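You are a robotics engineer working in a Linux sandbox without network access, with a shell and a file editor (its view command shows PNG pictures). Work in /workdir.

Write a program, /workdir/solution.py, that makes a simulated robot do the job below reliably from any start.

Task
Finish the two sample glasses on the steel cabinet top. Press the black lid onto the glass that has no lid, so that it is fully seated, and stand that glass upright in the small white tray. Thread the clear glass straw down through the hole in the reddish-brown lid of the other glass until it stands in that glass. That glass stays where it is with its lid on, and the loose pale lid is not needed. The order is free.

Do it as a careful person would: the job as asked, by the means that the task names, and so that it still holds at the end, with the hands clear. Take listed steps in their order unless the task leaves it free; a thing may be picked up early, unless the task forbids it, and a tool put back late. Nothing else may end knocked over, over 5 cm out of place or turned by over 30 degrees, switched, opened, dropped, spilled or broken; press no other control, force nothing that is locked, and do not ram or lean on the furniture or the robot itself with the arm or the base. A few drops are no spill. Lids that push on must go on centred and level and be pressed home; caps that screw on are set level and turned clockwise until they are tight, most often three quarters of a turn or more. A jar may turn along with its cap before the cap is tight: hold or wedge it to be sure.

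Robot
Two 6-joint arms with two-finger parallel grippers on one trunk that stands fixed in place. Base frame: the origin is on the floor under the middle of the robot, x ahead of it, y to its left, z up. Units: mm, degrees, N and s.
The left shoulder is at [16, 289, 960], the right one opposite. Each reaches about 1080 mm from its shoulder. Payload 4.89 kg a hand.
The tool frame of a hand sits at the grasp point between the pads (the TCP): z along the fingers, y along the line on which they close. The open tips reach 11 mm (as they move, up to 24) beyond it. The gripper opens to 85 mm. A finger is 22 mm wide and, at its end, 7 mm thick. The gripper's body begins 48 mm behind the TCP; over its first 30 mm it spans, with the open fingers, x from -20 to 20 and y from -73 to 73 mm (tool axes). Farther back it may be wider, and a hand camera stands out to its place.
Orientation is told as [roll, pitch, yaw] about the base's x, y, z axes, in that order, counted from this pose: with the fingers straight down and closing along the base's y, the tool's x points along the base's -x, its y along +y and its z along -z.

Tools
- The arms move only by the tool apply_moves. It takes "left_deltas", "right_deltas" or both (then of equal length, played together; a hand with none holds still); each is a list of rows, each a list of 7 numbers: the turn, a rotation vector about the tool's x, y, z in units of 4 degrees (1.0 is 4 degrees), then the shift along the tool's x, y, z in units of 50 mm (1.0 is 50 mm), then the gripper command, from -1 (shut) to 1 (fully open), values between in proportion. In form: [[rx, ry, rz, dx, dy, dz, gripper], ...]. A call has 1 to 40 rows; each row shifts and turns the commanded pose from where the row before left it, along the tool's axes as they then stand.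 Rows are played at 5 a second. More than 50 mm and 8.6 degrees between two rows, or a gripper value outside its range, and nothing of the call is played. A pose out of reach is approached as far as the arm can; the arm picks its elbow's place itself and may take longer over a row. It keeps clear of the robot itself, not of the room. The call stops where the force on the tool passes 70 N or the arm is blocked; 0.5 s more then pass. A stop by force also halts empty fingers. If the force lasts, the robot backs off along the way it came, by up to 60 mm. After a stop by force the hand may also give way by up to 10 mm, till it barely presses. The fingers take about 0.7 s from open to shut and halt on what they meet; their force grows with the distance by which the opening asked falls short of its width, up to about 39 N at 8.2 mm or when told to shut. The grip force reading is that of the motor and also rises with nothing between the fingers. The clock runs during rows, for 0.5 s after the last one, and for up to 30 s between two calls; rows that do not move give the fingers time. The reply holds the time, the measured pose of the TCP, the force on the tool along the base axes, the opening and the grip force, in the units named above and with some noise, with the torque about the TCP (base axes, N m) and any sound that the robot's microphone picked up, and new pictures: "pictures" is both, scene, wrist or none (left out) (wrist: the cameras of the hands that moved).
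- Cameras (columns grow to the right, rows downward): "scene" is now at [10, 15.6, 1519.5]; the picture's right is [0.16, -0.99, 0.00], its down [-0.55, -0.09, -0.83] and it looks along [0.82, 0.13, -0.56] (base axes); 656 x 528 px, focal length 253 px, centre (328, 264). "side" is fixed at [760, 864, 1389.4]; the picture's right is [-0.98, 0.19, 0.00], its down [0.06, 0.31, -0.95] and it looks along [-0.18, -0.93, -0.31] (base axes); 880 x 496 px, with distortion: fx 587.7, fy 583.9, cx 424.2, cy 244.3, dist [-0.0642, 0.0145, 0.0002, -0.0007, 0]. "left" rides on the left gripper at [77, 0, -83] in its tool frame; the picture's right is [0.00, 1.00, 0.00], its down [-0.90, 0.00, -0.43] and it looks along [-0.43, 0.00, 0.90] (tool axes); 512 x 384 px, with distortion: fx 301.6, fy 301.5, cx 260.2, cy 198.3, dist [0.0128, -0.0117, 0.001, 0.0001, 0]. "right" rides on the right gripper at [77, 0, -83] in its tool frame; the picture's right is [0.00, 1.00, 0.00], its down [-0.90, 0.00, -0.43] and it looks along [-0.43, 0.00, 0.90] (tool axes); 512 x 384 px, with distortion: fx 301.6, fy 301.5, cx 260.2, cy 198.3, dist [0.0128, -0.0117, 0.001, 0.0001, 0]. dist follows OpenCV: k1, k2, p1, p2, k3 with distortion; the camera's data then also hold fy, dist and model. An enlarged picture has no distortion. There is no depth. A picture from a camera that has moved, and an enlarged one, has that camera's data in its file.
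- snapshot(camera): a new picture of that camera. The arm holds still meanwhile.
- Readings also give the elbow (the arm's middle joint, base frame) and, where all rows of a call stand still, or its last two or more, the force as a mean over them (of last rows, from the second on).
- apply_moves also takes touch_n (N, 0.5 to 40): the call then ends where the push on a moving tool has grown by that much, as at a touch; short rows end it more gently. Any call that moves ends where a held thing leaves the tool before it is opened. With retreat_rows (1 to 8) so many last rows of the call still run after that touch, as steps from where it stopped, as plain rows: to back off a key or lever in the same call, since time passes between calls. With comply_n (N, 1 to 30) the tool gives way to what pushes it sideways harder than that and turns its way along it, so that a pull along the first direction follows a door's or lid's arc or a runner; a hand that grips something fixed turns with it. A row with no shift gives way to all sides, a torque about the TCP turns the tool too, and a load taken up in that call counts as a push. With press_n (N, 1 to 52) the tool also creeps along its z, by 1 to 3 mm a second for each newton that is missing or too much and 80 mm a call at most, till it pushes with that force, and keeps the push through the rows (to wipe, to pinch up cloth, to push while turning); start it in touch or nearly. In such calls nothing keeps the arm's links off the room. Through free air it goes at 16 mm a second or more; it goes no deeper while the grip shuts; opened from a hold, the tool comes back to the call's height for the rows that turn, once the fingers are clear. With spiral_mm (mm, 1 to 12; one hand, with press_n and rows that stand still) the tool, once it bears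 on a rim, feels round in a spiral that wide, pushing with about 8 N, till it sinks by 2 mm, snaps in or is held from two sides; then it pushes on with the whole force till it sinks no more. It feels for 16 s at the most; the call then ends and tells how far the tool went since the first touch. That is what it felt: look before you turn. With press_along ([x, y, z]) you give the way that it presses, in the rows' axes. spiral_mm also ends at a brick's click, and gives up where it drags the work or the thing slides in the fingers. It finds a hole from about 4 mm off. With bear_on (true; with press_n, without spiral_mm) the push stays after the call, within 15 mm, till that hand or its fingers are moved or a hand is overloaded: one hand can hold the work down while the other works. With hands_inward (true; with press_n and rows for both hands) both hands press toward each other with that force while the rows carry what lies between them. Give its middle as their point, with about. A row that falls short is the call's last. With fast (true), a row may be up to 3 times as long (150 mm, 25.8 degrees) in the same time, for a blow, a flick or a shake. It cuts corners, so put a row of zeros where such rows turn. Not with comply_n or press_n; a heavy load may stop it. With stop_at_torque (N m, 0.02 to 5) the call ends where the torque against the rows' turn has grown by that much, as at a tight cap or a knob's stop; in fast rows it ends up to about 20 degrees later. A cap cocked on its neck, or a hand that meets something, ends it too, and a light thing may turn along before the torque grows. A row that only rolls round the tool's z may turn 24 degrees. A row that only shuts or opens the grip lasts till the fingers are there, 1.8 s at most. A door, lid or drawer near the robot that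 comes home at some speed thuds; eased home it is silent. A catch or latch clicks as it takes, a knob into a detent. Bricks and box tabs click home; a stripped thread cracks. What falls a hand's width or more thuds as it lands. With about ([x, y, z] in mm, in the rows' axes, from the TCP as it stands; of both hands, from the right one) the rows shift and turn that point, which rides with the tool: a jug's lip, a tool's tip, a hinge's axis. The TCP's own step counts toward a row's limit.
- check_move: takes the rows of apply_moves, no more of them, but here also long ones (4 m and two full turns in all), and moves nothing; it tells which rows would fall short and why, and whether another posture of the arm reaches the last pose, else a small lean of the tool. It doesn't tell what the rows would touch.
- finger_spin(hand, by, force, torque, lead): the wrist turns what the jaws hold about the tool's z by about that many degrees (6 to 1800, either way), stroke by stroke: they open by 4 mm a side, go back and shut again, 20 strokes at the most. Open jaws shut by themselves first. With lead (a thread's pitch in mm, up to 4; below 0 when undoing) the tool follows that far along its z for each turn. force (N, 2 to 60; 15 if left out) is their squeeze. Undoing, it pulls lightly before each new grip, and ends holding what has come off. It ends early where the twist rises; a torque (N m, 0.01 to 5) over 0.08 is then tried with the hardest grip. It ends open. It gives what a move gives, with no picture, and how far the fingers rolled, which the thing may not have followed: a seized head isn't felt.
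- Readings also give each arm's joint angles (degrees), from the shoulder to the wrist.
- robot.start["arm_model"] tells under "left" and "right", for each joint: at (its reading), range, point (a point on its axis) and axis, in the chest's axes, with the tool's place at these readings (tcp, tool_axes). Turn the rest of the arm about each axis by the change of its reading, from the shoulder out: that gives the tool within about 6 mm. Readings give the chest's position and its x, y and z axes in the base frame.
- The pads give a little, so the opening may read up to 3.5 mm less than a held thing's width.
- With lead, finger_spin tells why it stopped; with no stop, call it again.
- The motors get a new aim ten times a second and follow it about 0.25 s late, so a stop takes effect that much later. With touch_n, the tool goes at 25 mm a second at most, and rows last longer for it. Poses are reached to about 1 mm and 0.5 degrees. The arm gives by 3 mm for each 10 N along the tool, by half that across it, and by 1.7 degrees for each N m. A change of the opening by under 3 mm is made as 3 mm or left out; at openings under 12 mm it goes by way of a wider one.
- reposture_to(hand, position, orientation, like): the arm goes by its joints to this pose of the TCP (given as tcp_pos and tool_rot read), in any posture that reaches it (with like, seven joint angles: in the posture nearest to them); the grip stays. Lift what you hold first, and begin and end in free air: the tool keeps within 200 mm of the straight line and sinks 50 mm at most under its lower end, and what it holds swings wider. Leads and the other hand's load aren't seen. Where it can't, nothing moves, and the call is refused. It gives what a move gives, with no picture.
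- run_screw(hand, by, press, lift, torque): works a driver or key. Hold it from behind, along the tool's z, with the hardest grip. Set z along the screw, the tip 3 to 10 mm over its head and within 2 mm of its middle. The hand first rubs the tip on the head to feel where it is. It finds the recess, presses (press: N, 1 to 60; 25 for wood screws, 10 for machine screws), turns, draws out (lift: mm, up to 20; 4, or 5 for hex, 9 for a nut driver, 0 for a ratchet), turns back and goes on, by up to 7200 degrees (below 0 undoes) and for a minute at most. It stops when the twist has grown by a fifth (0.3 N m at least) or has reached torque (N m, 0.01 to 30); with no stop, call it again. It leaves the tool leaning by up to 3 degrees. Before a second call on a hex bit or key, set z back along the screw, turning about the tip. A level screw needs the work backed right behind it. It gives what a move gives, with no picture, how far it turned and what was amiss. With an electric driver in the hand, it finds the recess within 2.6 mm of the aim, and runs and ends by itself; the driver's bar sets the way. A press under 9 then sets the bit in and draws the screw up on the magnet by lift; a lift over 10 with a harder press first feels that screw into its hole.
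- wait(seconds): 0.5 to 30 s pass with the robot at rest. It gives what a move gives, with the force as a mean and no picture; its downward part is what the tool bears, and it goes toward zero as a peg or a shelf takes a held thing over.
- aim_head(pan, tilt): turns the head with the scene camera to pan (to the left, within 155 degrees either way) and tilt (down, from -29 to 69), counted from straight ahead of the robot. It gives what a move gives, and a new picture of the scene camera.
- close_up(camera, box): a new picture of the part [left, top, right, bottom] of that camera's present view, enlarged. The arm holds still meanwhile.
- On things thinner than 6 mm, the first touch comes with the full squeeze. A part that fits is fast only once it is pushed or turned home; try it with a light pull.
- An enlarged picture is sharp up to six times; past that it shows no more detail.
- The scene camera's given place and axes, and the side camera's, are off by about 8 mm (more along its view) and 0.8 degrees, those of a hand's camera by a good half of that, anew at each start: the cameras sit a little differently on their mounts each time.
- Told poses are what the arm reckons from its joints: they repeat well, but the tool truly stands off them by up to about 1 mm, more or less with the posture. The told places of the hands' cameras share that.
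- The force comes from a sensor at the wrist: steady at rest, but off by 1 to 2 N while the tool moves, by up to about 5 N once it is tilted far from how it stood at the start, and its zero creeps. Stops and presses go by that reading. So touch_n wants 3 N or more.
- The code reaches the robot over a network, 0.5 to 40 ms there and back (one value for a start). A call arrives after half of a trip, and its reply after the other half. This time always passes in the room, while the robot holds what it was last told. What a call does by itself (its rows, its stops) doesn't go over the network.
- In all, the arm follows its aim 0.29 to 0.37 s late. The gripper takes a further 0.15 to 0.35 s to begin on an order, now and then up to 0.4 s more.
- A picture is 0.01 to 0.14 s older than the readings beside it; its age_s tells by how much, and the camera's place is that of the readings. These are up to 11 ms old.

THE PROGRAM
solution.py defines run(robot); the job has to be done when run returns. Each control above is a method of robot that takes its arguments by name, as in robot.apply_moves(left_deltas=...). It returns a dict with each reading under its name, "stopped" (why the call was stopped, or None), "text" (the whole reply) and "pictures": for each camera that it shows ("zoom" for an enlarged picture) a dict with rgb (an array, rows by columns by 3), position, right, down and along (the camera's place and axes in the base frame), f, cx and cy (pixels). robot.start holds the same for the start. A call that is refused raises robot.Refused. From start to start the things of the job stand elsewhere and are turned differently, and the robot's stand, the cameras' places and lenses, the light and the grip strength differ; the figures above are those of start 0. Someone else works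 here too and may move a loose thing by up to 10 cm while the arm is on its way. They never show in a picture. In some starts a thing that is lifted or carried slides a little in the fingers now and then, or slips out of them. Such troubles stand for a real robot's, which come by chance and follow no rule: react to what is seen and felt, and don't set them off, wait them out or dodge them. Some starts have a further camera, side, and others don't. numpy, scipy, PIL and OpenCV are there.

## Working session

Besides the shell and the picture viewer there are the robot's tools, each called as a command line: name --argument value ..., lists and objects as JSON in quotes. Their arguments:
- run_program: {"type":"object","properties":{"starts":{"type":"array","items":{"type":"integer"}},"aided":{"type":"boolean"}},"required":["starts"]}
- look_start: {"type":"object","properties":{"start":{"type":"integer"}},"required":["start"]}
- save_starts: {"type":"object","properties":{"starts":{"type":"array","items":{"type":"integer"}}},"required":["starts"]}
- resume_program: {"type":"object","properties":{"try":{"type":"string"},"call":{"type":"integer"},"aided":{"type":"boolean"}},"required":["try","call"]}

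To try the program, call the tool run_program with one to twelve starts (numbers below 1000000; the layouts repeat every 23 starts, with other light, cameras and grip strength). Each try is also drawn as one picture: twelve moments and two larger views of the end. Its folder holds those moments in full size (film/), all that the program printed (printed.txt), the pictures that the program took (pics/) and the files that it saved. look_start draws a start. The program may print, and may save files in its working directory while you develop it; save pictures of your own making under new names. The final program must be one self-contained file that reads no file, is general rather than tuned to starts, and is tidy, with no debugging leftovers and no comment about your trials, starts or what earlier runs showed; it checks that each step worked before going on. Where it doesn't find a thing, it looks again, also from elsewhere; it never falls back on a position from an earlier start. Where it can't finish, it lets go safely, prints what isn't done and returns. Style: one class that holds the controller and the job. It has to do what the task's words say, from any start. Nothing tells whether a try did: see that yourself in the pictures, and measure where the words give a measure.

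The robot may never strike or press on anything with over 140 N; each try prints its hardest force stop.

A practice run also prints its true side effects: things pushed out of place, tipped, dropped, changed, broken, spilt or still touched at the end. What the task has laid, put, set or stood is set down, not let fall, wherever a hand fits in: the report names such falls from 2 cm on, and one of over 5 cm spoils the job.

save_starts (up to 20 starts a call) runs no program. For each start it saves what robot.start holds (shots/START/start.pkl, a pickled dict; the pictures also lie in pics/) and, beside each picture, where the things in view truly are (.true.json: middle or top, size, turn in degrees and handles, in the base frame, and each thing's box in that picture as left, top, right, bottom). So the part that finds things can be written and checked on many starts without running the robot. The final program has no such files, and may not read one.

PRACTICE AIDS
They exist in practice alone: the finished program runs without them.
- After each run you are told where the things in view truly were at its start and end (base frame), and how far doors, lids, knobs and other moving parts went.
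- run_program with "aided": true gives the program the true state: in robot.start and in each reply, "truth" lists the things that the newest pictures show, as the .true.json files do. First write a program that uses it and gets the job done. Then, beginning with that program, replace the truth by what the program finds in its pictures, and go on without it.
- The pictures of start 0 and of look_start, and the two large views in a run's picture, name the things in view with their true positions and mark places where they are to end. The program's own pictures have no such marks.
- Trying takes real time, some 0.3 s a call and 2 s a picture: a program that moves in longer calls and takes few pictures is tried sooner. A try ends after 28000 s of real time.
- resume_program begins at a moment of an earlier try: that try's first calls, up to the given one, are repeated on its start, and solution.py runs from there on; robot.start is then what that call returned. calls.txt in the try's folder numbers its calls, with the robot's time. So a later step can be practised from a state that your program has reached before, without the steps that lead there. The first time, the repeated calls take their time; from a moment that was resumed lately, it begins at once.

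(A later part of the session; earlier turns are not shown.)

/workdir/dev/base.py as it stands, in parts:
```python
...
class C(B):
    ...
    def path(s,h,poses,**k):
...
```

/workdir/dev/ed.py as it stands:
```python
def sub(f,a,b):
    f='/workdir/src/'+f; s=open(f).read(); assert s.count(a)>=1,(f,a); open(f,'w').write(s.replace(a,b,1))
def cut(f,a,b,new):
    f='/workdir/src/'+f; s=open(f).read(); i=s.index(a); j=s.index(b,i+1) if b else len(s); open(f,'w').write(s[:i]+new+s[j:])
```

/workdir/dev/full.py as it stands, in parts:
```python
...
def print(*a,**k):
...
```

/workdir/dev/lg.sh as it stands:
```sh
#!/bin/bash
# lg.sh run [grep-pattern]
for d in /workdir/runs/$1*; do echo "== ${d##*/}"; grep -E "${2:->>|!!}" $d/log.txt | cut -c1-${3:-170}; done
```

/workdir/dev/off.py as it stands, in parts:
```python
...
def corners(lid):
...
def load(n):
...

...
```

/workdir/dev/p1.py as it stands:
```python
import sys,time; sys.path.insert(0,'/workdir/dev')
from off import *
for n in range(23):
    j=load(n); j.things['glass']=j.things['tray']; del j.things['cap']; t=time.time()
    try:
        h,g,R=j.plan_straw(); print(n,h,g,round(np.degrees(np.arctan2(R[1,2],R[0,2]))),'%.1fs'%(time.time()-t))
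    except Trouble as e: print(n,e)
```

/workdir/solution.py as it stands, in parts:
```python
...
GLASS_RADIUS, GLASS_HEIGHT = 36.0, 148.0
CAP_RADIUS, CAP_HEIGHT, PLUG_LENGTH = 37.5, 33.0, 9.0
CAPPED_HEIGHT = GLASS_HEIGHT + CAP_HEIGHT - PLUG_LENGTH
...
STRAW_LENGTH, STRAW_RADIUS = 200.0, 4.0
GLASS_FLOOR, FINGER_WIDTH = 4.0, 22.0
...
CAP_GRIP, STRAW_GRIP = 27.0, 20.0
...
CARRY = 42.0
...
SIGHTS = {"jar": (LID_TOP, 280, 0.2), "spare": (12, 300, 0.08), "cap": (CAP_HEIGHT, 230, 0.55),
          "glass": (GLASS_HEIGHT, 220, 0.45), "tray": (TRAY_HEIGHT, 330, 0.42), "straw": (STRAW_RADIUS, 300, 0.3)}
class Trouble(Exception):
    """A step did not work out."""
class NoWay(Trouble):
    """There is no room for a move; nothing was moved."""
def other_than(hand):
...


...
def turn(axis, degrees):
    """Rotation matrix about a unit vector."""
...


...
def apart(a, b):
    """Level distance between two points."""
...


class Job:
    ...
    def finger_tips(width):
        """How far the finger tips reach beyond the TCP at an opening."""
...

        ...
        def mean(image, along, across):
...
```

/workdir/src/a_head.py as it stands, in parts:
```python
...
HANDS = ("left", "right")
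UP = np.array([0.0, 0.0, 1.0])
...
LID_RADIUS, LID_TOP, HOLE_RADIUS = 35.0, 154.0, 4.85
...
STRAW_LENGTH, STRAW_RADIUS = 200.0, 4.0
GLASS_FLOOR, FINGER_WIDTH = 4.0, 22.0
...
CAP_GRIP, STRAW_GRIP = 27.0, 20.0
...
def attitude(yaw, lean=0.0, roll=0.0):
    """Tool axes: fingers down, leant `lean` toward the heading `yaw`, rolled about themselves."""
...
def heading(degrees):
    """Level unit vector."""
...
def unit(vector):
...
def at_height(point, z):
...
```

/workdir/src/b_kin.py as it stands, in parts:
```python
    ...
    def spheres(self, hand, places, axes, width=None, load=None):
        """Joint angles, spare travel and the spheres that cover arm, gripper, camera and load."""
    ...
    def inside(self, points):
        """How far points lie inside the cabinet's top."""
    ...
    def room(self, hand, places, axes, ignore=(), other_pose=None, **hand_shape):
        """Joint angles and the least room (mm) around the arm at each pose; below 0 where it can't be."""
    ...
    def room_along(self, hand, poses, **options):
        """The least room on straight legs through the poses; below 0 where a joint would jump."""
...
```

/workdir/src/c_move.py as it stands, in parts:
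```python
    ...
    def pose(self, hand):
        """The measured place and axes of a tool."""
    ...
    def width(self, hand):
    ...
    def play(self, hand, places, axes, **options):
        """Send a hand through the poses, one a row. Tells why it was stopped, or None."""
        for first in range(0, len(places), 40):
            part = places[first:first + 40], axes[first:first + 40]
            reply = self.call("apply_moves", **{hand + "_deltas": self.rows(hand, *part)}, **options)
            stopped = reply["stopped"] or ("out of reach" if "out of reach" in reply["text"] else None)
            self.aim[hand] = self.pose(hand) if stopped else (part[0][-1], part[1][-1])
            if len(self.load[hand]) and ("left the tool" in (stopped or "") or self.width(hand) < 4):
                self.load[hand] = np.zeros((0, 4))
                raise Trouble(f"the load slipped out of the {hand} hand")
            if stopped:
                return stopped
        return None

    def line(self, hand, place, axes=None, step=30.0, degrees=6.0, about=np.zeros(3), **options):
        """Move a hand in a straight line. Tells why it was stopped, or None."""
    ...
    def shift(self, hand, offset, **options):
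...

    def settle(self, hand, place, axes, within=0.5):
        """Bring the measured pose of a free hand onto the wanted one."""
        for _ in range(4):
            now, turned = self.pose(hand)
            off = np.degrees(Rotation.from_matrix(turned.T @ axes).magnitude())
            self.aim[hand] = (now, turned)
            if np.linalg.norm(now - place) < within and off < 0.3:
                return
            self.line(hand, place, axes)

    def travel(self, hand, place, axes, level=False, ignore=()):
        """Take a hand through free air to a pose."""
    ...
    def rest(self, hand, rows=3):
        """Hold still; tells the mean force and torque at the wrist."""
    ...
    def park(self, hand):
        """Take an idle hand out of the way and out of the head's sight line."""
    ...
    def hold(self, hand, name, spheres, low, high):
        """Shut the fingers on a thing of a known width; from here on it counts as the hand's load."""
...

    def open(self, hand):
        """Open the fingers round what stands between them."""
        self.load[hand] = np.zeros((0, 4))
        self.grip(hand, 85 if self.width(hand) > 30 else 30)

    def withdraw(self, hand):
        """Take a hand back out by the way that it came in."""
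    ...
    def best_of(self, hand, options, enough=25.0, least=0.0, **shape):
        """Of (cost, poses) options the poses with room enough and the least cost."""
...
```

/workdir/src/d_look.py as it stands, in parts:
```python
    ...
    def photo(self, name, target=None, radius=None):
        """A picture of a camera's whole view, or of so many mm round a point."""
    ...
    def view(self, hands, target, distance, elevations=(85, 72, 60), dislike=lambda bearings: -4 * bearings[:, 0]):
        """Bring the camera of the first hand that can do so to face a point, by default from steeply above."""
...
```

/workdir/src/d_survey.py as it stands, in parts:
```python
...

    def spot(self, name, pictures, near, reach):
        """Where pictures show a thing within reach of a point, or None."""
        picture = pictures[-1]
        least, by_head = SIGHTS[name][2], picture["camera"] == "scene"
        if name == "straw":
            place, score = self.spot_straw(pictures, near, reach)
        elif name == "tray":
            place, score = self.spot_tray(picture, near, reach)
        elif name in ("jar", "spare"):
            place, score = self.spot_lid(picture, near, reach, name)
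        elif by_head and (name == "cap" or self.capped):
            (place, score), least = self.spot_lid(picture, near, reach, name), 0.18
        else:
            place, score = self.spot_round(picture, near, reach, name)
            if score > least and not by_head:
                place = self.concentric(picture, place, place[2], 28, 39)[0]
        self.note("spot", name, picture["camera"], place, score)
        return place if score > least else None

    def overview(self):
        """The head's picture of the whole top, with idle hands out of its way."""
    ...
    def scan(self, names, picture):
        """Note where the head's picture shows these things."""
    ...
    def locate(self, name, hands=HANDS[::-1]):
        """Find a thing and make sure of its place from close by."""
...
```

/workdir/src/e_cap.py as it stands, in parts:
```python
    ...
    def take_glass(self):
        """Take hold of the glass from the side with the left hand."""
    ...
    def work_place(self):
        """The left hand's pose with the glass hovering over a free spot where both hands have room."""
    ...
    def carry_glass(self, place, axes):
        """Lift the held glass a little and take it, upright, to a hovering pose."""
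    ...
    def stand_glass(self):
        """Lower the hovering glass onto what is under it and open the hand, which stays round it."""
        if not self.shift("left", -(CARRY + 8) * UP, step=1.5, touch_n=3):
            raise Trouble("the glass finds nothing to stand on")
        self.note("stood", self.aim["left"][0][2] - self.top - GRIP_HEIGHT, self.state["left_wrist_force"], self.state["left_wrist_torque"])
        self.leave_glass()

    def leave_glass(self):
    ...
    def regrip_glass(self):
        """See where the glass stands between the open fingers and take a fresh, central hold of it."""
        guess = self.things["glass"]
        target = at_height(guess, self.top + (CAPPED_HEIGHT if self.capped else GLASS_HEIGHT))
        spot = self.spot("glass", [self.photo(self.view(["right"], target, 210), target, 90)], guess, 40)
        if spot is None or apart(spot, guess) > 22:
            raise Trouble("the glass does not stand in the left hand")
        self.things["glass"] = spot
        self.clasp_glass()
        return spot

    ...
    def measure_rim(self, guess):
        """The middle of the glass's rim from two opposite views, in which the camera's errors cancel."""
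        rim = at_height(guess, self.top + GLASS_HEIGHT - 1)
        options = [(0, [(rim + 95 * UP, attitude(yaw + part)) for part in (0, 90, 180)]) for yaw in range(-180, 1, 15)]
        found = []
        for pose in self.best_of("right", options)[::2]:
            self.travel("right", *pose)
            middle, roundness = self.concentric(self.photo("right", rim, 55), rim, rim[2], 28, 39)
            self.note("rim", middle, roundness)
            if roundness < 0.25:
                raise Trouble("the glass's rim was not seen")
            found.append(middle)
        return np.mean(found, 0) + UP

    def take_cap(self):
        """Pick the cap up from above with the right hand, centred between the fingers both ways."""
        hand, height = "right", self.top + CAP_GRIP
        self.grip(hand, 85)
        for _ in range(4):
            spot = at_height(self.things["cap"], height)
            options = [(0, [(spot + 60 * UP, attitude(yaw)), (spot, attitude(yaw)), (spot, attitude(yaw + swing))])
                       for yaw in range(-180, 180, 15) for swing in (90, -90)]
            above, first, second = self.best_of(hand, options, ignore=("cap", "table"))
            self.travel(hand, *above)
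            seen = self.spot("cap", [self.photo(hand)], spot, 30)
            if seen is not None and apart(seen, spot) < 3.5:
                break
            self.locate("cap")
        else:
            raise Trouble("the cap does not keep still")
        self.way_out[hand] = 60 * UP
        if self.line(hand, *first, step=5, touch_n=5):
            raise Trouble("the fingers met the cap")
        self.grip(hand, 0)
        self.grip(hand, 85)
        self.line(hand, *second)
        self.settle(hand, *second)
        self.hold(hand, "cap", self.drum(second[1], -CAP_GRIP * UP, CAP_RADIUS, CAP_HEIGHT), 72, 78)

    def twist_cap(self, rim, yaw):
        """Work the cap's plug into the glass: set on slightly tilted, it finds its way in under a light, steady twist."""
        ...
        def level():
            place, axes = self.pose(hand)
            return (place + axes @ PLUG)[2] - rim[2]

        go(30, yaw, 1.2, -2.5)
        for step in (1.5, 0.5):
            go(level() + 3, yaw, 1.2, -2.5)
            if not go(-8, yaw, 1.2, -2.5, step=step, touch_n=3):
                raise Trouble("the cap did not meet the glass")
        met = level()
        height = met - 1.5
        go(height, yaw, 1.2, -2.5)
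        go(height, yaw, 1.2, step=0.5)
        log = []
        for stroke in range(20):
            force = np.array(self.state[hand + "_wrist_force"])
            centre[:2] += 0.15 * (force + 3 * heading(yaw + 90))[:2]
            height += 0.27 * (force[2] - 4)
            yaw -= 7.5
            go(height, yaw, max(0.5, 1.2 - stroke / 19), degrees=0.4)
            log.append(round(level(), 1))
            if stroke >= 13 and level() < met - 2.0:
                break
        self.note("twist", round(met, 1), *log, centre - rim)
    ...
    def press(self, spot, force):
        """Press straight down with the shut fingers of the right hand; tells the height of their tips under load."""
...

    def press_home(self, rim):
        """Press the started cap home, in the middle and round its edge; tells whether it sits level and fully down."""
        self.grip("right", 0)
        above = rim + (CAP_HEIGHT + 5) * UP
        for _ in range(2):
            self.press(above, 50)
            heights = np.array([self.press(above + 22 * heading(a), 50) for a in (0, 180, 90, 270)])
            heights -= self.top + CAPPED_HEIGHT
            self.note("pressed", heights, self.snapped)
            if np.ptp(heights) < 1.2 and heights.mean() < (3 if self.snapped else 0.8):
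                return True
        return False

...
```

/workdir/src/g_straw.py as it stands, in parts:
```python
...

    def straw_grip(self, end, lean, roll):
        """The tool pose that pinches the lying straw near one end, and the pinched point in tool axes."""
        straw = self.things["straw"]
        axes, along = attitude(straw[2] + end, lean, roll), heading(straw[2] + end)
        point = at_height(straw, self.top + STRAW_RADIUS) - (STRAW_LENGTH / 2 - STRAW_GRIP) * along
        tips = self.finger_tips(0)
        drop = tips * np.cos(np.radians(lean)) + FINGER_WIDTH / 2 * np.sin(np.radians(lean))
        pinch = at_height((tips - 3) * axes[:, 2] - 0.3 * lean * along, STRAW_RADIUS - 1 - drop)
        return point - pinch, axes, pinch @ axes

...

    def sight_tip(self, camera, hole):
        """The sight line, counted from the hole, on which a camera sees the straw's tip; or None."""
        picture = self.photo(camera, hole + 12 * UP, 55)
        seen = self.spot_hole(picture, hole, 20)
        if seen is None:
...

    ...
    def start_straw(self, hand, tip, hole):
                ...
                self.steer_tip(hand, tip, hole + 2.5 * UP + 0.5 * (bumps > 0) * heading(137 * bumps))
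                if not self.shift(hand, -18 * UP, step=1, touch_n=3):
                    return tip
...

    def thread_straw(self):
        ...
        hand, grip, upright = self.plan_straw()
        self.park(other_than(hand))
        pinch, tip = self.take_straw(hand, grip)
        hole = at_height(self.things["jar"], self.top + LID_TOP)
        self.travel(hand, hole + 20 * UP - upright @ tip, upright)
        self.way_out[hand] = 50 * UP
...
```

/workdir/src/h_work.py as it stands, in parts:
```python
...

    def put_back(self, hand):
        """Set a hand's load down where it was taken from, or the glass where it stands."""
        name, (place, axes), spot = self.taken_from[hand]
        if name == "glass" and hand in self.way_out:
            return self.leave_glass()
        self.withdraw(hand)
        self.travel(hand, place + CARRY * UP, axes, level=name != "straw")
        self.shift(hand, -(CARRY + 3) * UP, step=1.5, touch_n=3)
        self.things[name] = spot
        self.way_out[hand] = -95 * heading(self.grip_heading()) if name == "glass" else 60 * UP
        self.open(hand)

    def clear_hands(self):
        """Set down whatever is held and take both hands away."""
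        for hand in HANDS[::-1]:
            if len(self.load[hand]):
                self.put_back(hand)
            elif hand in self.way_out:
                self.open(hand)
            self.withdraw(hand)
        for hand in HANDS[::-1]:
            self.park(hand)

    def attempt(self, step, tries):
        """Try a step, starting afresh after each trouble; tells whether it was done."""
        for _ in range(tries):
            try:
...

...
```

```bash
cd /workdir; cat > dev/p3.py <<'E'
import sys,time; sys.path.insert(0,'/workdir/dev')
from off import *
for n in map(int,sys.argv[1:]):
    j=load(n); j.surveyed=True; j.things['glass']=j.things['tray']; del j.things['cap']
    nrm=unit(np.cross(j.corners[3]-j.corners[2],UP))
    s=j.things['straw']; print(n,'wall dist: jar',(at_height(j.things['jar'],911)-j.corners[2])@nrm,'straw ends',[round((at_height(s,911)+k*100*heading(s[2])-j.corners[2])@nrm) for k in (-1,1)],'inside',[round(j.inside(at_height(s,911)+k*100*heading(s[2]))) for k in (-1,1)])
    hole=at_height(j.things['jar'],j.top+LID_TOP); sunk = STRAW_LENGTH - STRAW_GRIP - LID_TOP + GLASS_FLOOR
    for hand,end,lean,roll in itertools.product(HANDS,(0,180),(5,15,30),(0,180)):
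        place,axes,pinch=j.straw_grip(end,lean,roll)
        low=j.room_along(hand,[(place+60*UP,axes),(place,axes)],ignore=("straw","table","arm"),width=30)
        hi=[]
        for yaw in range(-180,180,15):
            upright=attitude(yaw,90-lean,180-roll)
            poses=[(hole+z*UP-upright@pinch,upright) for z in (STRAW_LENGTH+10,sunk)]
            poses.append((poses[1][0]-50*upright[:,2],upright))
            hi.append((round(j.room_along(hand,poses,ignore=("straw","arm"),width=30)),yaw))
        if low>-15: print('  ',hand,end,lean,roll,'low %.0f'%low,'high',max(hi))
E
python dev/p3.py 2 13 19
```

```text
2 wall dist: jar 209.67705678502574 straw ends [67, 125] inside [-9, 125]
   right 0 5 0 low -2 high (17, 60)
   right 0 5 180 low -2 high (17, 60)
   right 0 15 0 low -3 high (15, 60)
   right 0 15 180 low -3 high (15, 60)
   right 180 5 0 low -8 high (17, 60)
   right 180 5 180 low -8 high (17, 60)
   right 180 15 0 low -10 high (15, 60)
   right 180 15 180 low -10 high (15, 60)
   right 180 30 0 low -8 high (12, 60)
   right 180 30 180 low -8 high (12, 60)
13 wall dist: jar 334.1278502738581 straw ends [195, 107] inside [195, 107]
   left 0 5 0 low 32 high (-2, 30)
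   left 0 5 180 low 32 high (17, 15)
   left 0 15 0 low 33 high (15, 15)
   left 0 15 180 low 33 high (15, 15)
   left 0 30 0 low 31 high (12, 30)
   left 0 30 180 low 33 high (12, 30)
   right 0 5 0 low 26 high (-1, -15)
   right 0 5 180 low 26 high (17, 60)
   right 180 5 0 low -9 high (-1, -15)
   right 180 5 180 low -9 high (17, 60)
19 wall dist: jar 165.83643635145978 straw ends [137, 154] inside [137, 6]
   left 0 5 180 low -4 high (17, -15)
   left 180 5 0 low 28 high (17, -75)
   left 180 5 180 low 28 high (17, -15)
   left 180 15 0 low 25 high (15, 0)
   left 180 15 180 low 25 high (15, 0)
   left 180 30 0 low 21 high (12, 15)
   left 180 30 180 low 21 high (12, 15)
   right 0 5 180 low -4 high (17, 30)
   right 180 5 0 low 32 high (-5, 45)
   right 180 5 180 low 32 high (17, 30)
   right 180 15 0 low 33 high (15, 45)
   right 180 15 180 low 33 high (15, 45)
   right 180 30 0 low 33 high (12, 45)
   right 180 30 180 low 33 high (12, 45)
```

```bash
cd /workdir; cat > dev/p4.py <<'E'
import sys,time; sys.path.insert(0,'/workdir/dev')
from off import *
j=load(2); j.surveyed=True; j.things['glass']=j.things['tray']; del j.things['cap']
nrm=unit(np.cross(j.corners[3]-j.corners[2],UP)); print(j.corners,nrm)
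for hand,end in itertools.product(HANDS,(0,180)):
    place,axes,pinch=j.straw_grip(end,5,0)
    a,sp,c,r=j.spheres(hand,place,axes,width=30)
    w=(c[0]-j.corners[2])@nrm-r
    print(hand,end,place,'spare',sp,'wall',w.round())
    for s in range(0,161,20):
        p=place+s*heading(j.things['straw'][2]+end)
        print(round(j.room(hand,[p],[axes],ignore=("straw","table","arm"),width=30)[1][0]),end=' ')
    print()
E
python dev/p4.py
```

```text
[[ 311.    29.   911. ]
 [ 748.   466.   911. ]
 [1172.3   41.7  911. ]
 [ 735.3 -395.3  911. ]] [-0.7  0.7  0. ]
left 0 [ 691.3 -336.9  936.9] spare [-16.] wall [986. 904. 821. 739. 657. 574. 592. 524. 457. 389. 322. 254. 187. 119. 123. 122. 120. 119. 139.  79.  19.  21.  22.  23.  23.  24.  42.  30.  17.  31.  83.  87.  78.
  80.  91.  81.  47.  50.  43.  34.  10.  12.]
-17 -17 -17 -17 -17 -17 -17 -17 -17 
left 180 [ 766.7 -195.1  936.9] spare [-16.] wall [958. 878. 798. 718. 638. 558. 604. 547. 489. 432. 375. 317. 260. 202. 210. 199. 187. 176. 195. 137.  78.  81.  80.  79.  78.  77.  93.  82. 115. 116.  96.  93.  90.
  82.  60.  63. 133. 129. 125. 128. 141. 132.]
-17 -17 -17 -17 -17 -17 -17 -17 -17 
right 0 [ 691.3 -336.9  936.9] spare [65.2] wall [482. 457. 432. 406. 381. 356. 284. 246. 207. 169. 130.  92.  54.  15.   6.  36.  67.  97. 113.  66.  19.  21.  22.  23.  23.  24.  42.  30.  17.  31.  83.  87.  78.
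  80.  91.  81.  47.  50.  43.  34.  10.  12.]
-2 -2 -1 0 1 2 4 5 -4 
right 180 [ 766.7 -195.1  936.9] spare [44.3] wall [507. 475. 443. 412. 380. 348. 251. 220. 189. 157. 126.  95.  64.  33.  20.  59.  98. 138. 150. 114.  78.  81.  80.  79.  78.  77.  93.  82. 115. 116.  96.  93.  90.
  82.  60.  63. 133. 129. 125. 128. 141. 132.]
-8 1 7 6 4 3 1 0 -1 
```

```bash
cd /workdir; cat > /tmp/e1.py <<'E'
import sys; sys.path.insert(0,'/workdir/dev')
from ed import *
# looking with open fingers
sub('d_look.py','''            self.park(other_than(hand))
            places''','''            self.park(other_than(hand))
            if self.jaws[hand] < 1:
                self.grip(hand, 85)
            places''')
# slips, lowering
sub('c_move.py','''                self.load[hand] = np.zeros((0, 4))
                raise Trouble(f"the load slipped out of the {hand} hand")''','''                name, self.load[hand] = self.taken_from[hand][0], np.zeros((0, 4))
                if name == "glass":
                    self.leave_glass()
                raise Trouble(f"the {name} slipped out of the {hand} hand")''')
sub('c_move.py','''    def settle(self''','''    def lower(self, hand, depth):
        """Go down, by `depth` at most, till the load stands on something; tells whether it does."""
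        goal, free = self.aim[hand][0] - depth * UP, self.rest(hand)[0][2]
        for _ in range(6):
            if not self.line(hand, goal, step=1.5, touch_n=5):
                break
            self.shift(hand, -3 * UP)
            borne = self.rest(hand)[0][2] - free
            self.note("borne", borne)
            if borne > 3:
                self.shift(hand, 2.5 * UP)
                return True
        return False

    def settle(self''')
sub('c_move.py','''    def open(self, hand):
        """Open the fingers round what stands between them."""
        self.load[hand] = np.zeros((0, 4))
        self.grip(hand, 85 if self.width(hand) > 30 else 30)''','''    def open(self, hand, width=85):
        """Open the fingers round what stands between them."""
        self.load[hand] = np.zeros((0, 4))
        self.grip(hand, width)''')
sub('e_cap.py','''if not self.shift("left", -(CARRY + 8) * UP, step=1.5, touch_n=3):''','''if not self.lower("left", CARRY + 10):''')
sub('e_cap.py','''[self.photo(self.view(["right"], target, 210), target, 90)], guess, 40)''','''[self.photo(self.view(["right"], target, 210), target, 90)], guess, 30, doubt=0.5)''')
sub('d_survey.py','''    def spot(self, name, pictures, near, reach):
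        """Where pictures show a thing within reach of a point, or None."""
        picture = pictures[-1]
        least, by_head = SIGHTS[name][2], picture''','''    def spot(self, name, pictures, near, reach, doubt=1.0):
        """Where pictures show a thing within reach of a point, or None; with less doubt a fainter sign will do."""
        picture = pictures[-1]
        least, by_head = doubt * SIGHTS[name][2], picture''')
sub('e_cap.py','''            if roundness < 0.25:
                raise Trouble("the glass's rim was not seen")
            found.append(middle)
''','''            found.append(middle)
            if roundness < 0.1 or apart(middle, found[0]) > 5:
                raise Trouble("the glass's rim was not seen")
''')
sub('e_cap.py','''self.spot("cap", [self.photo(hand)], spot, 30)''','''self.spot("cap", [self.photo(hand)], spot, 30, doubt=0.7)''')
cut('e_cap.py','    def press_home(',None,'''    def press_home(self, spot):
        """Press the started cap home, in the middle and round its edge, and feel that it sits level and fully down."""
        self.grip("right", 0)
        above = at_height(spot, self.top + GLASS_HEIGHT + CAP_HEIGHT + 5)
        for _ in range(2):
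            self.press(above, 50)
            heights = np.array([self.press(above + 22 * heading(a), 50) for a in (0, 180, 90, 270)])
            heights -= self.top + CAPPED_HEIGHT
            self.note("pressed", heights, self.snapped)
            if np.ptp(heights) < 1.2 and heights.mean() < (4.5 if self.snapped else 3):
                return self.withdraw("right")
        raise Trouble("the cap is not fully seated")

    def start_cap(self):
        """The left hand holds the glass on a free spot while the right one sets the cap into it; tells that spot."""
        for name in ("straw", "tray", "cap"):
            self.locate(name)
        self.take_glass()
        self.carry_glass(*self.work_place())
        self.stand_glass()
        rim = self.measure_rim(self.regrip_glass())
        self.take_cap()
        self.withdraw("right")
        hover = rim + (CAP_GRIP + 35) * UP
        options = [(abs(yaw - 60) / 10, [(hover - 30 * UP, attitude(yaw - part)) for part in (0, 75, 150)])
                   for yaw in range(-30, 181, 15)]
        axes = self.best_of("right", options, enough=10, least=-12, load=np.zeros((0, 4)))[0][1]
        self.travel("right", hover, axes, level=True)
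        self.way_out["right"], self.snapped = 45 * UP, False
        if self.twist_cap(rim, np.degrees(np.arctan2(-axes[0, 1], axes[1, 1]))) < 2.2:
            raise Trouble("the cap does not start into the glass")
        spot = self.pose("right")[0]
        self.open("right")
        self.shift("right", 40 * UP, step=12)
        self.capped = True
        return spot

    def cap_glass(self):
        """Put the cap on the glass, unless it is there already, and press it home."""
        if not self.capped:
            return self.press_home(self.start_cap())
        above = at_height(self.locate("glass"), self.top + CAPPED_HEIGHT + 70)
        self.travel("right", *self.best_of("right", [(0, [(above, attitude(yaw))]) for yaw in range(-180, 180, 15)])[0])
        self.way_out["right"] = 45 * UP
        self.press_home(above)
''')
# straw
cut('g_straw.py','    def straw_grip(','    def sight_tip(','''    def straw_grip(self, end, lean, roll, cant):
        """The tool pose that pinches the lying straw near one end, and the pinched point in tool axes."""
        straw = self.things["straw"]
        axes, along = attitude(straw[2] + end, lean, roll), heading(straw[2] + end)
        point = at_height(straw, self.top + STRAW_RADIUS) - (STRAW_LENGTH / 2 - STRAW_GRIP) * along
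        tips = self.finger_tips(0)
        drop = tips * np.cos(np.radians(lean)) + FINGER_WIDTH / 2 * np.sin(np.radians(lean))
        pinch = at_height((tips - 3) * axes[:, 2] - 0.3 * lean * along, STRAW_RADIUS - 1 - drop) @ axes
        axes = turn(along, cant) @ axes
        return point - axes @ pinch, axes, pinch

    def plan_straw(self):
        """Hand, grip and upright attitude with the most room for picking up and threading the straw."""
        hole, plans = at_height(self.things["jar"], self.top + LID_TOP), []
        sunk = STRAW_LENGTH - STRAW_GRIP - LID_TOP + GLASS_FLOOR
        for hand, lean, roll in itertools.product(HANDS, (5, 15, 30), (0, 180)):
            grips = []
            for end, cant in itertools.product((0, 180), (0, 4, -4, 8, -8)):
                place, axes, pinch = self.straw_grip(end, lean, roll, cant)
                room = self.room_along(hand, [(place + 60 * UP, axes), (place, axes)], ignore=("straw", "table", "arm"), width=30)
                grips += [(room, (end, lean, roll, cant))] * int(room > 0)
            for yaw in range(-180, 180, 15) if grips else ():
                upright = attitude(yaw, 90 - lean, 180 - roll)
                poses = [(hole + z * UP - upright @ pinch, upright) for z in (STRAW_LENGTH + 10, sunk)]
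                poses.append((poses[1][0] - 50 * upright[:, 2], upright))
                high = self.room_along(hand, poses, ignore=("straw", "arm"), width=30)
                cost = lean / 6 + 2 * (hand == "left") + abs(yaw - (-50 if hand == "left" else 50)) / 15
                plans += [(min(low, 22) + min(high, 12) + 3 * min(low, high, 8) - 2 * abs(grip[3]) - cost, hand, grip, upright)
                          for low, grip in grips if high > 0]
        if not plans:
            raise NoWay("no hand has room to thread the straw")
        return max(plans, key=lambda plan: plan[0])[1:]

    def take_straw(self, hand, grip):
        """Pinch the straw near its end and lift it; tells the pinched point and the far tip in tool axes."""
        place, axes, pinch = self.straw_grip(*grip)
        dip = FINGER_WIDTH * np.sin(np.radians(abs(grip[3])))
        self.grip(hand, 30)
        self.travel(hand, place + 60 * UP, axes)
        self.way_out[hand] = 50 * UP
        self.line(hand, place + 12 * UP, step=12)
        for _ in range(2):
            if self.line(hand, place - 5 * UP, step=1, touch_n=4):
                self.shift(hand, (1.5 - dip / 2) * UP)
            self.note("pinch", grip, self.pose(hand)[0] - place)
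            if self.pose(hand)[0][2] < place[2] + dip / 2 + 4.5:
                break
        else:
            raise Trouble("the fingers came down on the straw")
        along = heading(self.things["straw"][2] + grip[0]) @ axes
        spheres = np.array([[*(pinch + s * along), 5] for s in np.linspace(0, STRAW_LENGTH - STRAW_GRIP - 5, 10)])
        self.hold(hand, "straw", spheres, 5, 10)
        self.withdraw(hand)
        return pinch, pinch + (STRAW_LENGTH - STRAW_GRIP) * along

''')
cut('g_straw.py','''        place, axes = self.pose(hand)
        down, left''',None,'''        place, axes = self.pose(hand)
        down = axes @ unit(tip - pinch)

        def way_left():
            now, axes = self.pose(hand)
            return (now + axes @ tip)[2] - self.top - GLASS_FLOOR

        self.note("entered", down, way_left(), np.linalg.norm(tip - pinch))
        for _ in range(3):
            if not self.shift(hand, (way_left() - 10) * down, step=4, touch_n=4):
                break
        self.shift(hand, 16 * down, step=1, touch_n=4)
        self.note("short", way_left())
        if way_left() > 15:
            self.way_out[hand] = place - self.pose(hand)[0] - 45 * down
            raise Trouble("the straw sticks in the hole")
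        self.shift(hand, UP)
        self.way_out[hand] = -50 * axes[:, 2] + 10 * UP
        self.open(hand, 30)
        self.withdraw(hand)
        self.things["standing straw"] = hole
''')
sub('g_straw.py','''-18 * UP, step=1, touch_n=3)''','''-18 * UP, step=1, touch_n=3.5)''')
cut('h_work.py','    def put_back(','    def attempt(','''    def put_back(self, hand):
        """Set a hand's load down where it was taken from, or the glass where it stands."""
        name, (place, axes), spot = self.taken_from[hand]
        if name == "glass" and hand in self.way_out:
            return self.leave_glass()
        self.withdraw(hand)
        self.park(other_than(hand))
        self.travel(hand, place + CARRY * UP, axes, level=name != "straw", ignore=("table",))
        self.lower(hand, CARRY + 4)
        if name == "glass":
            return self.leave_glass()
        self.things[name], self.way_out[hand] = spot, 60 * UP
        self.open(hand, 30 if name == "straw" else 85)

    def clear_hands(self):
        """Set down whatever is held and take both hands away."""
        for hand in sorted(HANDS[::-1], key=lambda hand: len(self.load[hand]) > 0):
            if len(self.load[hand]):
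                self.put_back(hand)
            elif hand in self.way_out and self.jaws[hand] == -1 and self.width(hand) > 4:
                self.open(hand, self.width(hand) + 22)
            self.withdraw(hand)
        for hand in HANDS[::-1]:
            self.park(hand)

''')
cut('h_work.py','    def attempt(',None,'''    def attempt(self, step, tries, needed=()):
        """Try a step, starting afresh after each trouble with a new look for the things needed; tells whether it was done."""
        for _ in range(tries):
            try:
                step()
                return True
            except (Trouble, self.robot.Refused) as trouble:
                print(f"{step.__name__}: {trouble}")
            try:
                self.clear_hands()
                if needed:
                    self.scan(needed, self.overview())
            except (Trouble, self.robot.Refused) as trouble:
                print(f"clearing up: {trouble}")
        return False

    def work(self):
        undone = []
        if not self.attempt(self.survey, 3):
            return print("Not done: the things on the cabinet were not found.")
        if not self.attempt(self.cap_glass, 5, ["jar", "glass"]):
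            undone.append("the black lid is not seated")
        if not self.attempt(self.stand_in_tray, 4, ["jar", "tray"]):
            undone.append("the glass does not stand in the tray")
        if not self.attempt(self.thread_straw, 6, ["jar", "straw"]):
            undone.append("the straw is not threaded")
        self.attempt(self.clear_hands, 2)
        print("Not done: " + "; ".join(undone) + "." if undone else "Done.")
''')
E
python /tmp/e1.py && dev/b.sh full && python -m pyflakes solution.py 2>/dev/null | head; python dev/p1.py
```

```text
0 no hand has room to thread the straw
1 no hand has room to thread the straw
2 no hand has room to thread the straw
3 no hand has room to thread the straw
4 no hand has room to thread the straw
5 no hand has room to thread the straw
6 no hand has room to thread the straw
7 no hand has room to thread the straw
8 no hand has room to thread the straw
9 no hand has room to thread the straw
10 no hand has room to thread the straw
11 no hand has room to thread the straw
12 no hand has room to thread the straw
13 no hand has room to thread the straw
14 no hand has room to thread the straw
15 no hand has room to thread the straw
16 no hand has room to thread the straw
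17 no hand has room to thread the straw
18 no hand has room to thread the straw
19 no hand has room to thread the straw
20 no hand has room to thread the straw
21 no hand has room to thread the straw
22 no hand has room to thread the straw
```

```bash
cd /workdir; sed -i "s/j=load(n); j.things/j=load(n); j.surveyed=True; j.things/" dev/p1.py; python dev/p1.py
```

```text
0 left (0, 5, 180, 0) -45 0.3s
1 right (180, 5, 180, 0) 15 0.3s
2 right (0, 5, 180, -4) 45 0.2s
3 left (0, 5, 180, 0) -45 0.3s
4 right (0, 5, 180, 0) 30 0.3s
5 right (180, 5, 180, 0) 45 0.3s
6 left (0, 5, 180, 0) -45 0.3s
7 right (0, 5, 180, 0) 30 0.3s
8 right (0, 5, 0, 0) 75 0.3s
9 right (0, 5, 180, 0) 45 0.2s
10 left (0, 5, 180, 0) -45 0.3s
11 right (180, 5, 180, 0) 15 0.3s
12 right (180, 5, 180, 0) 30 0.3s
13 right (0, 5, 180, 0) 45 0.2s
14 right (0, 5, 180, 0) 30 0.3s
15 right (0, 5, 180, 0) 15 0.3s
16 left (180, 5, 180, 0) -45 0.3s
17 right (0, 5, 180, 0) 45 0.3s
18 right (0, 5, 180, 0) 30 0.3s
19 right (180, 5, 180, 0) 45 0.3s
20 left (180, 5, 180, 0) -45 0.3s
21 right (0, 5, 180, 0) 45 0.3s
22 right (180, 5, 180, 0) 30 0.3s
```

run_program --starts '[2,6,13,23,42,47]'

```text
start 2: the program ran to its end; ended at 494 s after 279 calls; force stops 0; side effects: none; picture: runs/111_start2/film.png
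truly, at the start (base frame, mm): drinking glass middle [619.0, 246.0, 985.0], turned -163.0 degrees; white weighing tray top [831.0, 127.0, 913.0], turned -123.0 degrees; glass straw middle [729.0, -266.0, 915.0], turned 62.0 degrees; dark-lidded drinking glass middle [697.0, -137.0, 985.0], turned 101.0 degrees; black plastic lid middle [530.0, -35.0, 927.0], turned -45.0 degrees; dark bamboo lid middle [697.0, -137.0, 1058.0], turned 101.0 degrees
truly, at the end (base frame, mm): drinking glass middle [833.0, 125.0, 989.0], turned 132.0 degrees; white weighing tray top [831.0, 127.0, 913.0], turned -123.0 degrees; glass straw middle [699.0, -136.0, 1015.0], turned 75.0 degrees; dark-lidded drinking glass middle [699.0, -136.0, 985.0], turned 101.0 degrees
truly, parts that move: top supply cabinet drawer slides from 0 (shut) to 475 (open) mm: 0 at the start, 0 to 0 on the way, 0 at the end; second supply cabinet drawer slides from 0 (shut) to 475 (open) mm: 0 at the start, 0 to 0 on the way, 0 at the end
Done.

start 6: the program ran to its end; ended at 539 s after 285 calls; force stops 0; side effects: none; picture: runs/111_start6/film.png
truly, at the start (base frame, mm): drinking glass middle [572.0, -67.0, 985.0], turned -12.0 degrees; white weighing tray top [905.0, 221.0, 913.0], turned -100.0 degrees; glass straw middle [653.0, -173.0, 915.0], turned -127.0 degrees; dark-lidded drinking glass middle [773.0, 104.0, 985.0], turned 108.0 degrees; black plastic lid middle [460.0, 36.0, 927.0], turned -45.0 degrees
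truly, at the end (base frame, mm): drinking glass middle [909.0, 219.0, 989.0], turned -41.0 degrees; white weighing tray top [905.0, 221.0, 913.0], turned -100.0 degrees; glass straw middle [772.0, 104.0, 1015.0], turned 69.0 degrees; dark-lidded drinking glass middle [772.0, 105.0, 985.0], turned 108.0 degrees
truly, parts that move: top supply cabinet drawer slides from 0 (shut) to 475 (open) mm: 0 at the start, 0 to 0 on the way, 0 at the end; second supply cabinet drawer slides from 0 (shut) to 475 (open) mm: 0 at the start, 0 to 0 on the way, 0 at the end
Done.

start 13: the program ran to its end; ended at 518 s after 303 calls; force stops 0; side effects: none; picture: runs/111_start13/film.png
truly, at the start (base frame, mm): drinking glass middle [541.0, -101.0, 985.0], turned 117.0 degrees; white weighing tray top [615.0, 322.0, 913.0], turned -42.0 degrees; glass straw middle [769.0, -78.0, 915.0], turned -109.0 degrees; dark-lidded drinking glass middle [756.0, 168.0, 985.0], turned -17.0 degrees; black plastic lid middle [460.0, -35.0, 927.0], turned -45.0 degrees
truly, at the end (base frame, mm): drinking glass middle [617.0, 323.0, 989.0], turned -160.0 degrees; white weighing tray top [615.0, 322.0, 913.0], turned -42.0 degrees; glass straw middle [755.0, 167.0, 1015.0], turned -165.0 degrees; dark-lidded drinking glass middle [756.0, 168.0, 985.0], turned -17.0 degrees; black plastic lid middle [617.0, 323.0, 1070.0], turned 178.0 degrees
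truly, parts that move: top supply cabinet drawer slides from 0 (shut) to 475 (open) mm: 0 at the start, 0 to 0 on the way, 0 at the end; second supply cabinet drawer slides from 0 (shut) to 475 (open) mm: 0 at the start, 0 to 0 on the way, 0 at the end
Done.

start 23: the program ran to its end; ended at 985 s after 556 calls; force stops 0; side effects: none; picture: runs/111_start23/film.png
truly, at the start (base frame, mm): drinking glass middle [620.0, 219.0, 985.0], turned 93.0 degrees; white weighing tray top [831.0, 171.0, 913.0], turned -104.0 degrees; glass straw middle [578.0, -61.0, 915.0], turned 103.0 degrees; dark-lidded drinking glass middle [711.0, -165.0, 985.0], turned -178.0 degrees; black plastic lid middle [460.0, 36.0, 927.0], turned -45.0 degrees; dark bamboo lid middle [711.0, -165.0, 1058.0], turned -178.0 degrees
truly, at the end (base frame, mm): drinking glass middle [832.0, 170.0, 989.0], turned 56.0 degrees; white weighing tray top [831.0, 171.0, 913.0], turned -104.0 degrees; glass straw middle [712.0, -164.0, 1015.0], turned 90.0 degrees; dark-lidded drinking glass middle [712.0, -164.0, 985.0], turned -178.0 degrees
truly, parts that move: top supply cabinet drawer slides from 0 (shut) to 475 (open) mm: 0 at the start, 0 to 0 on the way, 0 at the end; second supply cabinet drawer slides from 0 (shut) to 475 (open) mm: 0 at the start, 0 to 0 on the way, 0 at the end
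thread_straw: the straw sticks in the hole
thread_straw: the straw sticks in the hole
thread_straw: the straw sticks in the hole
Done.

start 42: the program ran to its end; ended at 492 s after 291 calls; force stops 0; side effects: none; picture: runs/111_start42/film.png
truly, at the start (base frame, mm): drinking glass middle [571.0, 93.0, 985.0], turned 119.0 degrees; white weighing tray top [912.0, 157.0, 913.0], turned -85.0 degrees; glass straw middle [637.0, -218.0, 915.0], turned -140.0 degrees; dark-lidded drinking glass middle [737.0, -89.0, 985.0], turned 4.0 degrees; black plastic lid middle [460.0, -35.0, 927.0], turned -45.0 degrees; dark bamboo lid middle [737.0, -89.0, 1058.0], turned 4.0 degrees
truly, at the end (base frame, mm): drinking glass middle [913.0, 157.0, 989.0], turned 160.0 degrees; white weighing tray top [912.0, 157.0, 913.0], turned -85.0 degrees; glass straw middle [739.0, -88.0, 1015.0], turned 143.0 degrees; dark-lidded drinking glass middle [738.0, -88.0, 985.0], turned 4.0 degrees
truly, parts that move: top supply cabinet drawer slides from 0 (shut) to 475 (open) mm: 0 at the start, 0 to 0 on the way, 0 at the end; second supply cabinet drawer slides from 0 (shut) to 475 (open) mm: 0 at the start, 0 to 0 on the way, 0 at the end
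Done.

start 47: the program ran to its end; ended at 1453 s after 1008 calls; force stops 0; side effects: glass tipped; glass was dropped, not set down; picture: runs/111_start47/film.png
truly, at the start (base frame, mm): drinking glass middle [501.0, 147.0, 985.0], turned 151.0 degrees; white weighing tray top [655.0, -12.0, 913.0], turned 43.0 degrees; glass straw middle [595.0, -148.0, 915.0], turned 164.0 degrees; dark-lidded drinking glass middle [821.0, -176.0, 985.0], turned -171.0 degrees; black plastic lid middle [495.0, 0.0, 927.0], turned -45.0 degrees
truly, at the end (base frame, mm): drinking glass middle [608.0, 56.0, 953.0], turned 55.0 degrees; white weighing tray top [658.0, -13.0, 913.0], turned 43.0 degrees; glass straw middle [603.0, -151.0, 915.0], turned 161.0 degrees; dark-lidded drinking glass middle [828.0, -179.0, 985.0], turned -174.0 degrees
truly, parts that move: top supply cabinet drawer slides from 0 (shut) to 475 (open) mm: 0 at the start, 0 to 0 on the way, 0 at the end; second supply cabinet drawer slides from 0 (shut) to 475 (open) mm: 0 at the start, 0 to 0 on the way, 0 at the end
stand_in_tray: the glass was not found
stand_in_tray: the glass was not found
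stand_in_tray: the glass was not found
stand_in_tray: the glass was not found
thread_straw: the straw sticks in the hole
thread_straw: the straw's tip does not find the hole
thread_straw: the straw's tip does not find the hole
thread_straw: the straw's tip does not find the hole
thread_straw: the straw's tip does not find the hole
thread_straw: the straw's tip does not find the hole
Not done: the glass does not stand in the tray; the straw is not threaded.
```

```bash
cd /workdir; dev/lg.sh 111_start47 '>>|!!|stood|borne|rim|twist|sunk|pressed|tray|spot glass' 200 | head -24; dev/lg.sh 111_start47 '>>|!!|pinch|tip|offset|bump|entered|short' 130 | sed -n '7,60p'; dev/lg.sh 111_start23 '>>|!!|pinch|offset|bump|entered|short' 130
```

```text
== 111_start47
  6 5s spot tray scene [648.82 -28.18  42.  ] 0.92
 47 70s spot tray scene [656.56 -13.27  42.  ] 0.91
 47 70s spot glass scene [501.38 145.93 914.14] 0.65
 52 82s spot glass left [499.25 147.44 914.14] 0.82
 63 96s spot tray right [655.66 -11.95  42.  ] 0.62
 71 108s spot glass left [499.34 147.45 914.14] 0.83
 86 136s borne 10.8
 87 136s stood -1.14 [-1.8, 0.3, 2.5] [0.09, 0.14, 0.06]
 91 142s spot glass right [520.44 159.21 914.14] 0.51
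 96 148s rim [ 522.76  158.74 1059.14] 0.43
 99 154s rim [ 521.8   160.39 1059.14] 0.38
137 261s twist -0.1 -0.4 -0.6 -0.8 -0.9 -0.9 -0.9 -0.9 -1.1 -1.1 -1.1 -1.1 -1.4 -1.8 -2.1 -2.2 [-1.56  1.68  0.  ]
142 267s sunk 3.1
161 294s !! heard: snap
185 329s pressed [-1.24 -1.44 -1.34 -1.44] True
190 335s spot tray right [656.31 -11.87  42.  ] 0.62
194 340s spot glass right [ 517.43  160.33 1083.14] 0.6
203 354s tray again [-0.4  -3.08  2.  ] 0.63
207 361s borne 8.4
208 362s stood 25.96 [-1.3, -0.1, 3.1] [0.12, 0.07, 0.09]
212 372s !! heard: thud
213 372s spot glass left [ 589.75   21.61 1083.14] 0.24
217 377s spot glass scene [ 558.63   -6.57 1074.14] 0.23
>> stand_in_tray: the glass was not found
357 564s pinch (180, 5, 180, 0) [ 0.42 -0.87 -3.41]
363 578s tip scene [ 0.95 -0.95 -0.  ] [-24.01   6.    12.  ] 0.24
366 581s tip right [-0.4   0.48  0.  ] [10.3  8.9 12. ] 0.65
370 592s tip right [-0.14 -0.68  0.  ] [11.51 -0.17 12.  ] 0.74
370 592s offset [-0.76 -0.23 23.85] 0.06
375 596s tip scene [ 1.21 -1.04  0.  ] [-2.    0.43 12.  ] 0.68
376 596s tip right [-0.1  -0.75  0.  ] [-0.73 -0.08 12.  ] 0.61
380 608s tip right [-1.15 -0.15 -0.  ] [-0.4  -0.44 12.  ] 0.63
380 608s offset [ 0.19 -0.01 11.07] 0.23
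383 612s bump [-0.25 -0.02  0.44]
386 614s tip scene [ 1.   -0.96  0.  ] [-1.67  0.33 12.  ] 0.7
387 614s tip right [-1.29 -0.12  0.  ] [-0.49 -0.54 12.  ] 0.63
387 614s offset [ 0.17 -0.04 11.14] 0.1
396 623s bump [-0.94  0.91  0.28]
406 631s tip scene [ 0.91 -0.99 -0.  ] [-2.71  0.37 12.  ] 0.73
407 631s tip right [-1.3 -0.1 -0. ] [-1.44 -0.52 12.  ] 0.63
407 631s offset [-0.78 -0.02 11.12] 0.12
416 639s bump [ 0.34 -0.77  0.5 ]
422 644s tip scene [ 0.98 -0.95 -0.  ] [-1.07  0.7  12.  ] 0.68
423 644s tip right [-1.3  -0.11 -0.  ] [-0.29  0.28 12.  ] 0.65
423 644s offset [ 0.01  0.51 11.54] 0.1
426 648s bump [-0.27  0.93  0.24]
436 656s tip scene [ 0.99 -0.91  0.  ] [-2.13  0.92 12.  ] 0.7
437 656s tip right [-1.34 -0.12  0.  ] [-0.57 -0.34 12.  ] 0.63
437 656s offset [ 0.4   0.39 10.8 ] 0.11
446 665s bump [-1.09  0.07  0.14]
451 669s tip scene [ 0.99 -0.94  0.  ] [-2.28  0.5  12.  ] 0.73
452 669s tip right [-1.29 -0.1  -0.  ] [-1.12 -0.33 12.  ] 0.62
452 669s offset [-0.5   0.14 11.18] 0.1
461 677s bump [ 0.48 -0.71  0.12]
471 685s tip scene [ 0.93 -0.94 -0.  ] [-2.37  0.89 12.  ] 0.63
472 685s tip right [-1.31 -0.14  0.  ] [-0.76 -0.43 12.  ] 0.65
472 685s offset [ 0.25  0.34 10.75] 0.11
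477 691s bump [-0.16  0.75  0.05]
486 698s tip scene [ 1.02 -0.92 -0.  ] [-1.38  0.38 12.  ] 0.7
487 698s tip right [-1.3  -0.16 -0.  ] [-0.45  0.08 12.  ] 0.62
487 698s offset [-0.27  0.21 11.59] 0.16
494 708s entered [-0.   -0.01 -1.  ] 134.09 177.66
495 716s !! the left forearm leant on something, up to 80 N
495 716s !! stopped in row 32 (left hand): the arm was blocked (forearm on something outside); the commanded pose is now the measu
496 719s !! the left forearm leant on something, up to 80 N
496 719s !! stopped in row 9 (left hand): the arm was blocked (forearm on something outside); the commanded pose is now the measur
497 722s !! the left forearm leant on something, up to 81 N
497 722s !! stopped in row 9 (left hand): the arm was blocked (forearm on something outside); the commanded pose is now the measur
498 723s short 61.15
>> thread_straw: the straw sticks in the hole
534 798s pinch (180, 5, 180, 0) [ 0.65 -0.22 -2.41]
540 811s tip scene [ 0.92 -0.71  0.  ] [-24.96   5.04  12.  ] 0.24
543 818s tip right [-1.31  0.21 -0.  ] [10.12  4.37 12.  ] 0.7
547 830s tip right [-1.35 -0.3   0.  ] [11.47  0.03 12.  ] 0.61
550 831s tip right [-1.32 -0.38 -0.  ] [11.5 -0.  12. ] 0.65
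552 834s tip scene [ 0.91 -0.65 -0.  ] [ 2.01 -0.88 12.  ] 0.65
555 835s tip right [-1.34 -0.36  0.  ] [ 0.54  0.33 12.  ] 0.67
== 111_start23
192 367s !! heard: snap
267 496s pinch (0, 5, 180, 0) [-0.07  0.34 -1.3 ]
279 517s offset [-0.06  0.09 22.32] 0.01
293 535s offset [-0.24 -0.23 10.55] 0.16
302 546s entered [ 0.01  0.01 -1.  ] 135.25 177.97
306 552s short 116.5
>> thread_straw: the straw sticks in the hole
340 620s pinch (180, 5, 180, 0) [-0.68 -0.56 -1.3 ]
352 644s offset [ 0.48 -0.3  20.17] 0.06
366 662s offset [ 0.34  0.09 10.73] 0.04
375 673s entered [ 0. -0. -1.] 134.93 179.75
379 681s short 100.27
>> thread_straw: the straw sticks in the hole
412 751s pinch (180, 5, 180, 0) [ 0.52 -0.85 -1.4 ]
426 777s offset [ 0.73 -0.69 20.88] 0.01
440 795s offset [-0.73  0.23 11.89] 0.1
450 802s offset [ 0.36  0.26 10.7 ] 0.03
459 814s entered [ 0.01 -0.01 -1.  ] 134.7 179.43
463 822s short 96.4
>> thread_straw: the straw sticks in the hole
497 894s pinch (180, 5, 180, 0) [ 0.28 -0.38 -1.5 ]
509 918s offset [-0.45  0.2  19.78] 0.03
523 936s offset [-0.03 -0.6  10.74] 0.28
533 943s offset [-0.04  0.24 10.97] 0.0
542 954s entered [-0.  0. -1.] 134.47 180.1
546 967s short -0.22
>> Done.
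```

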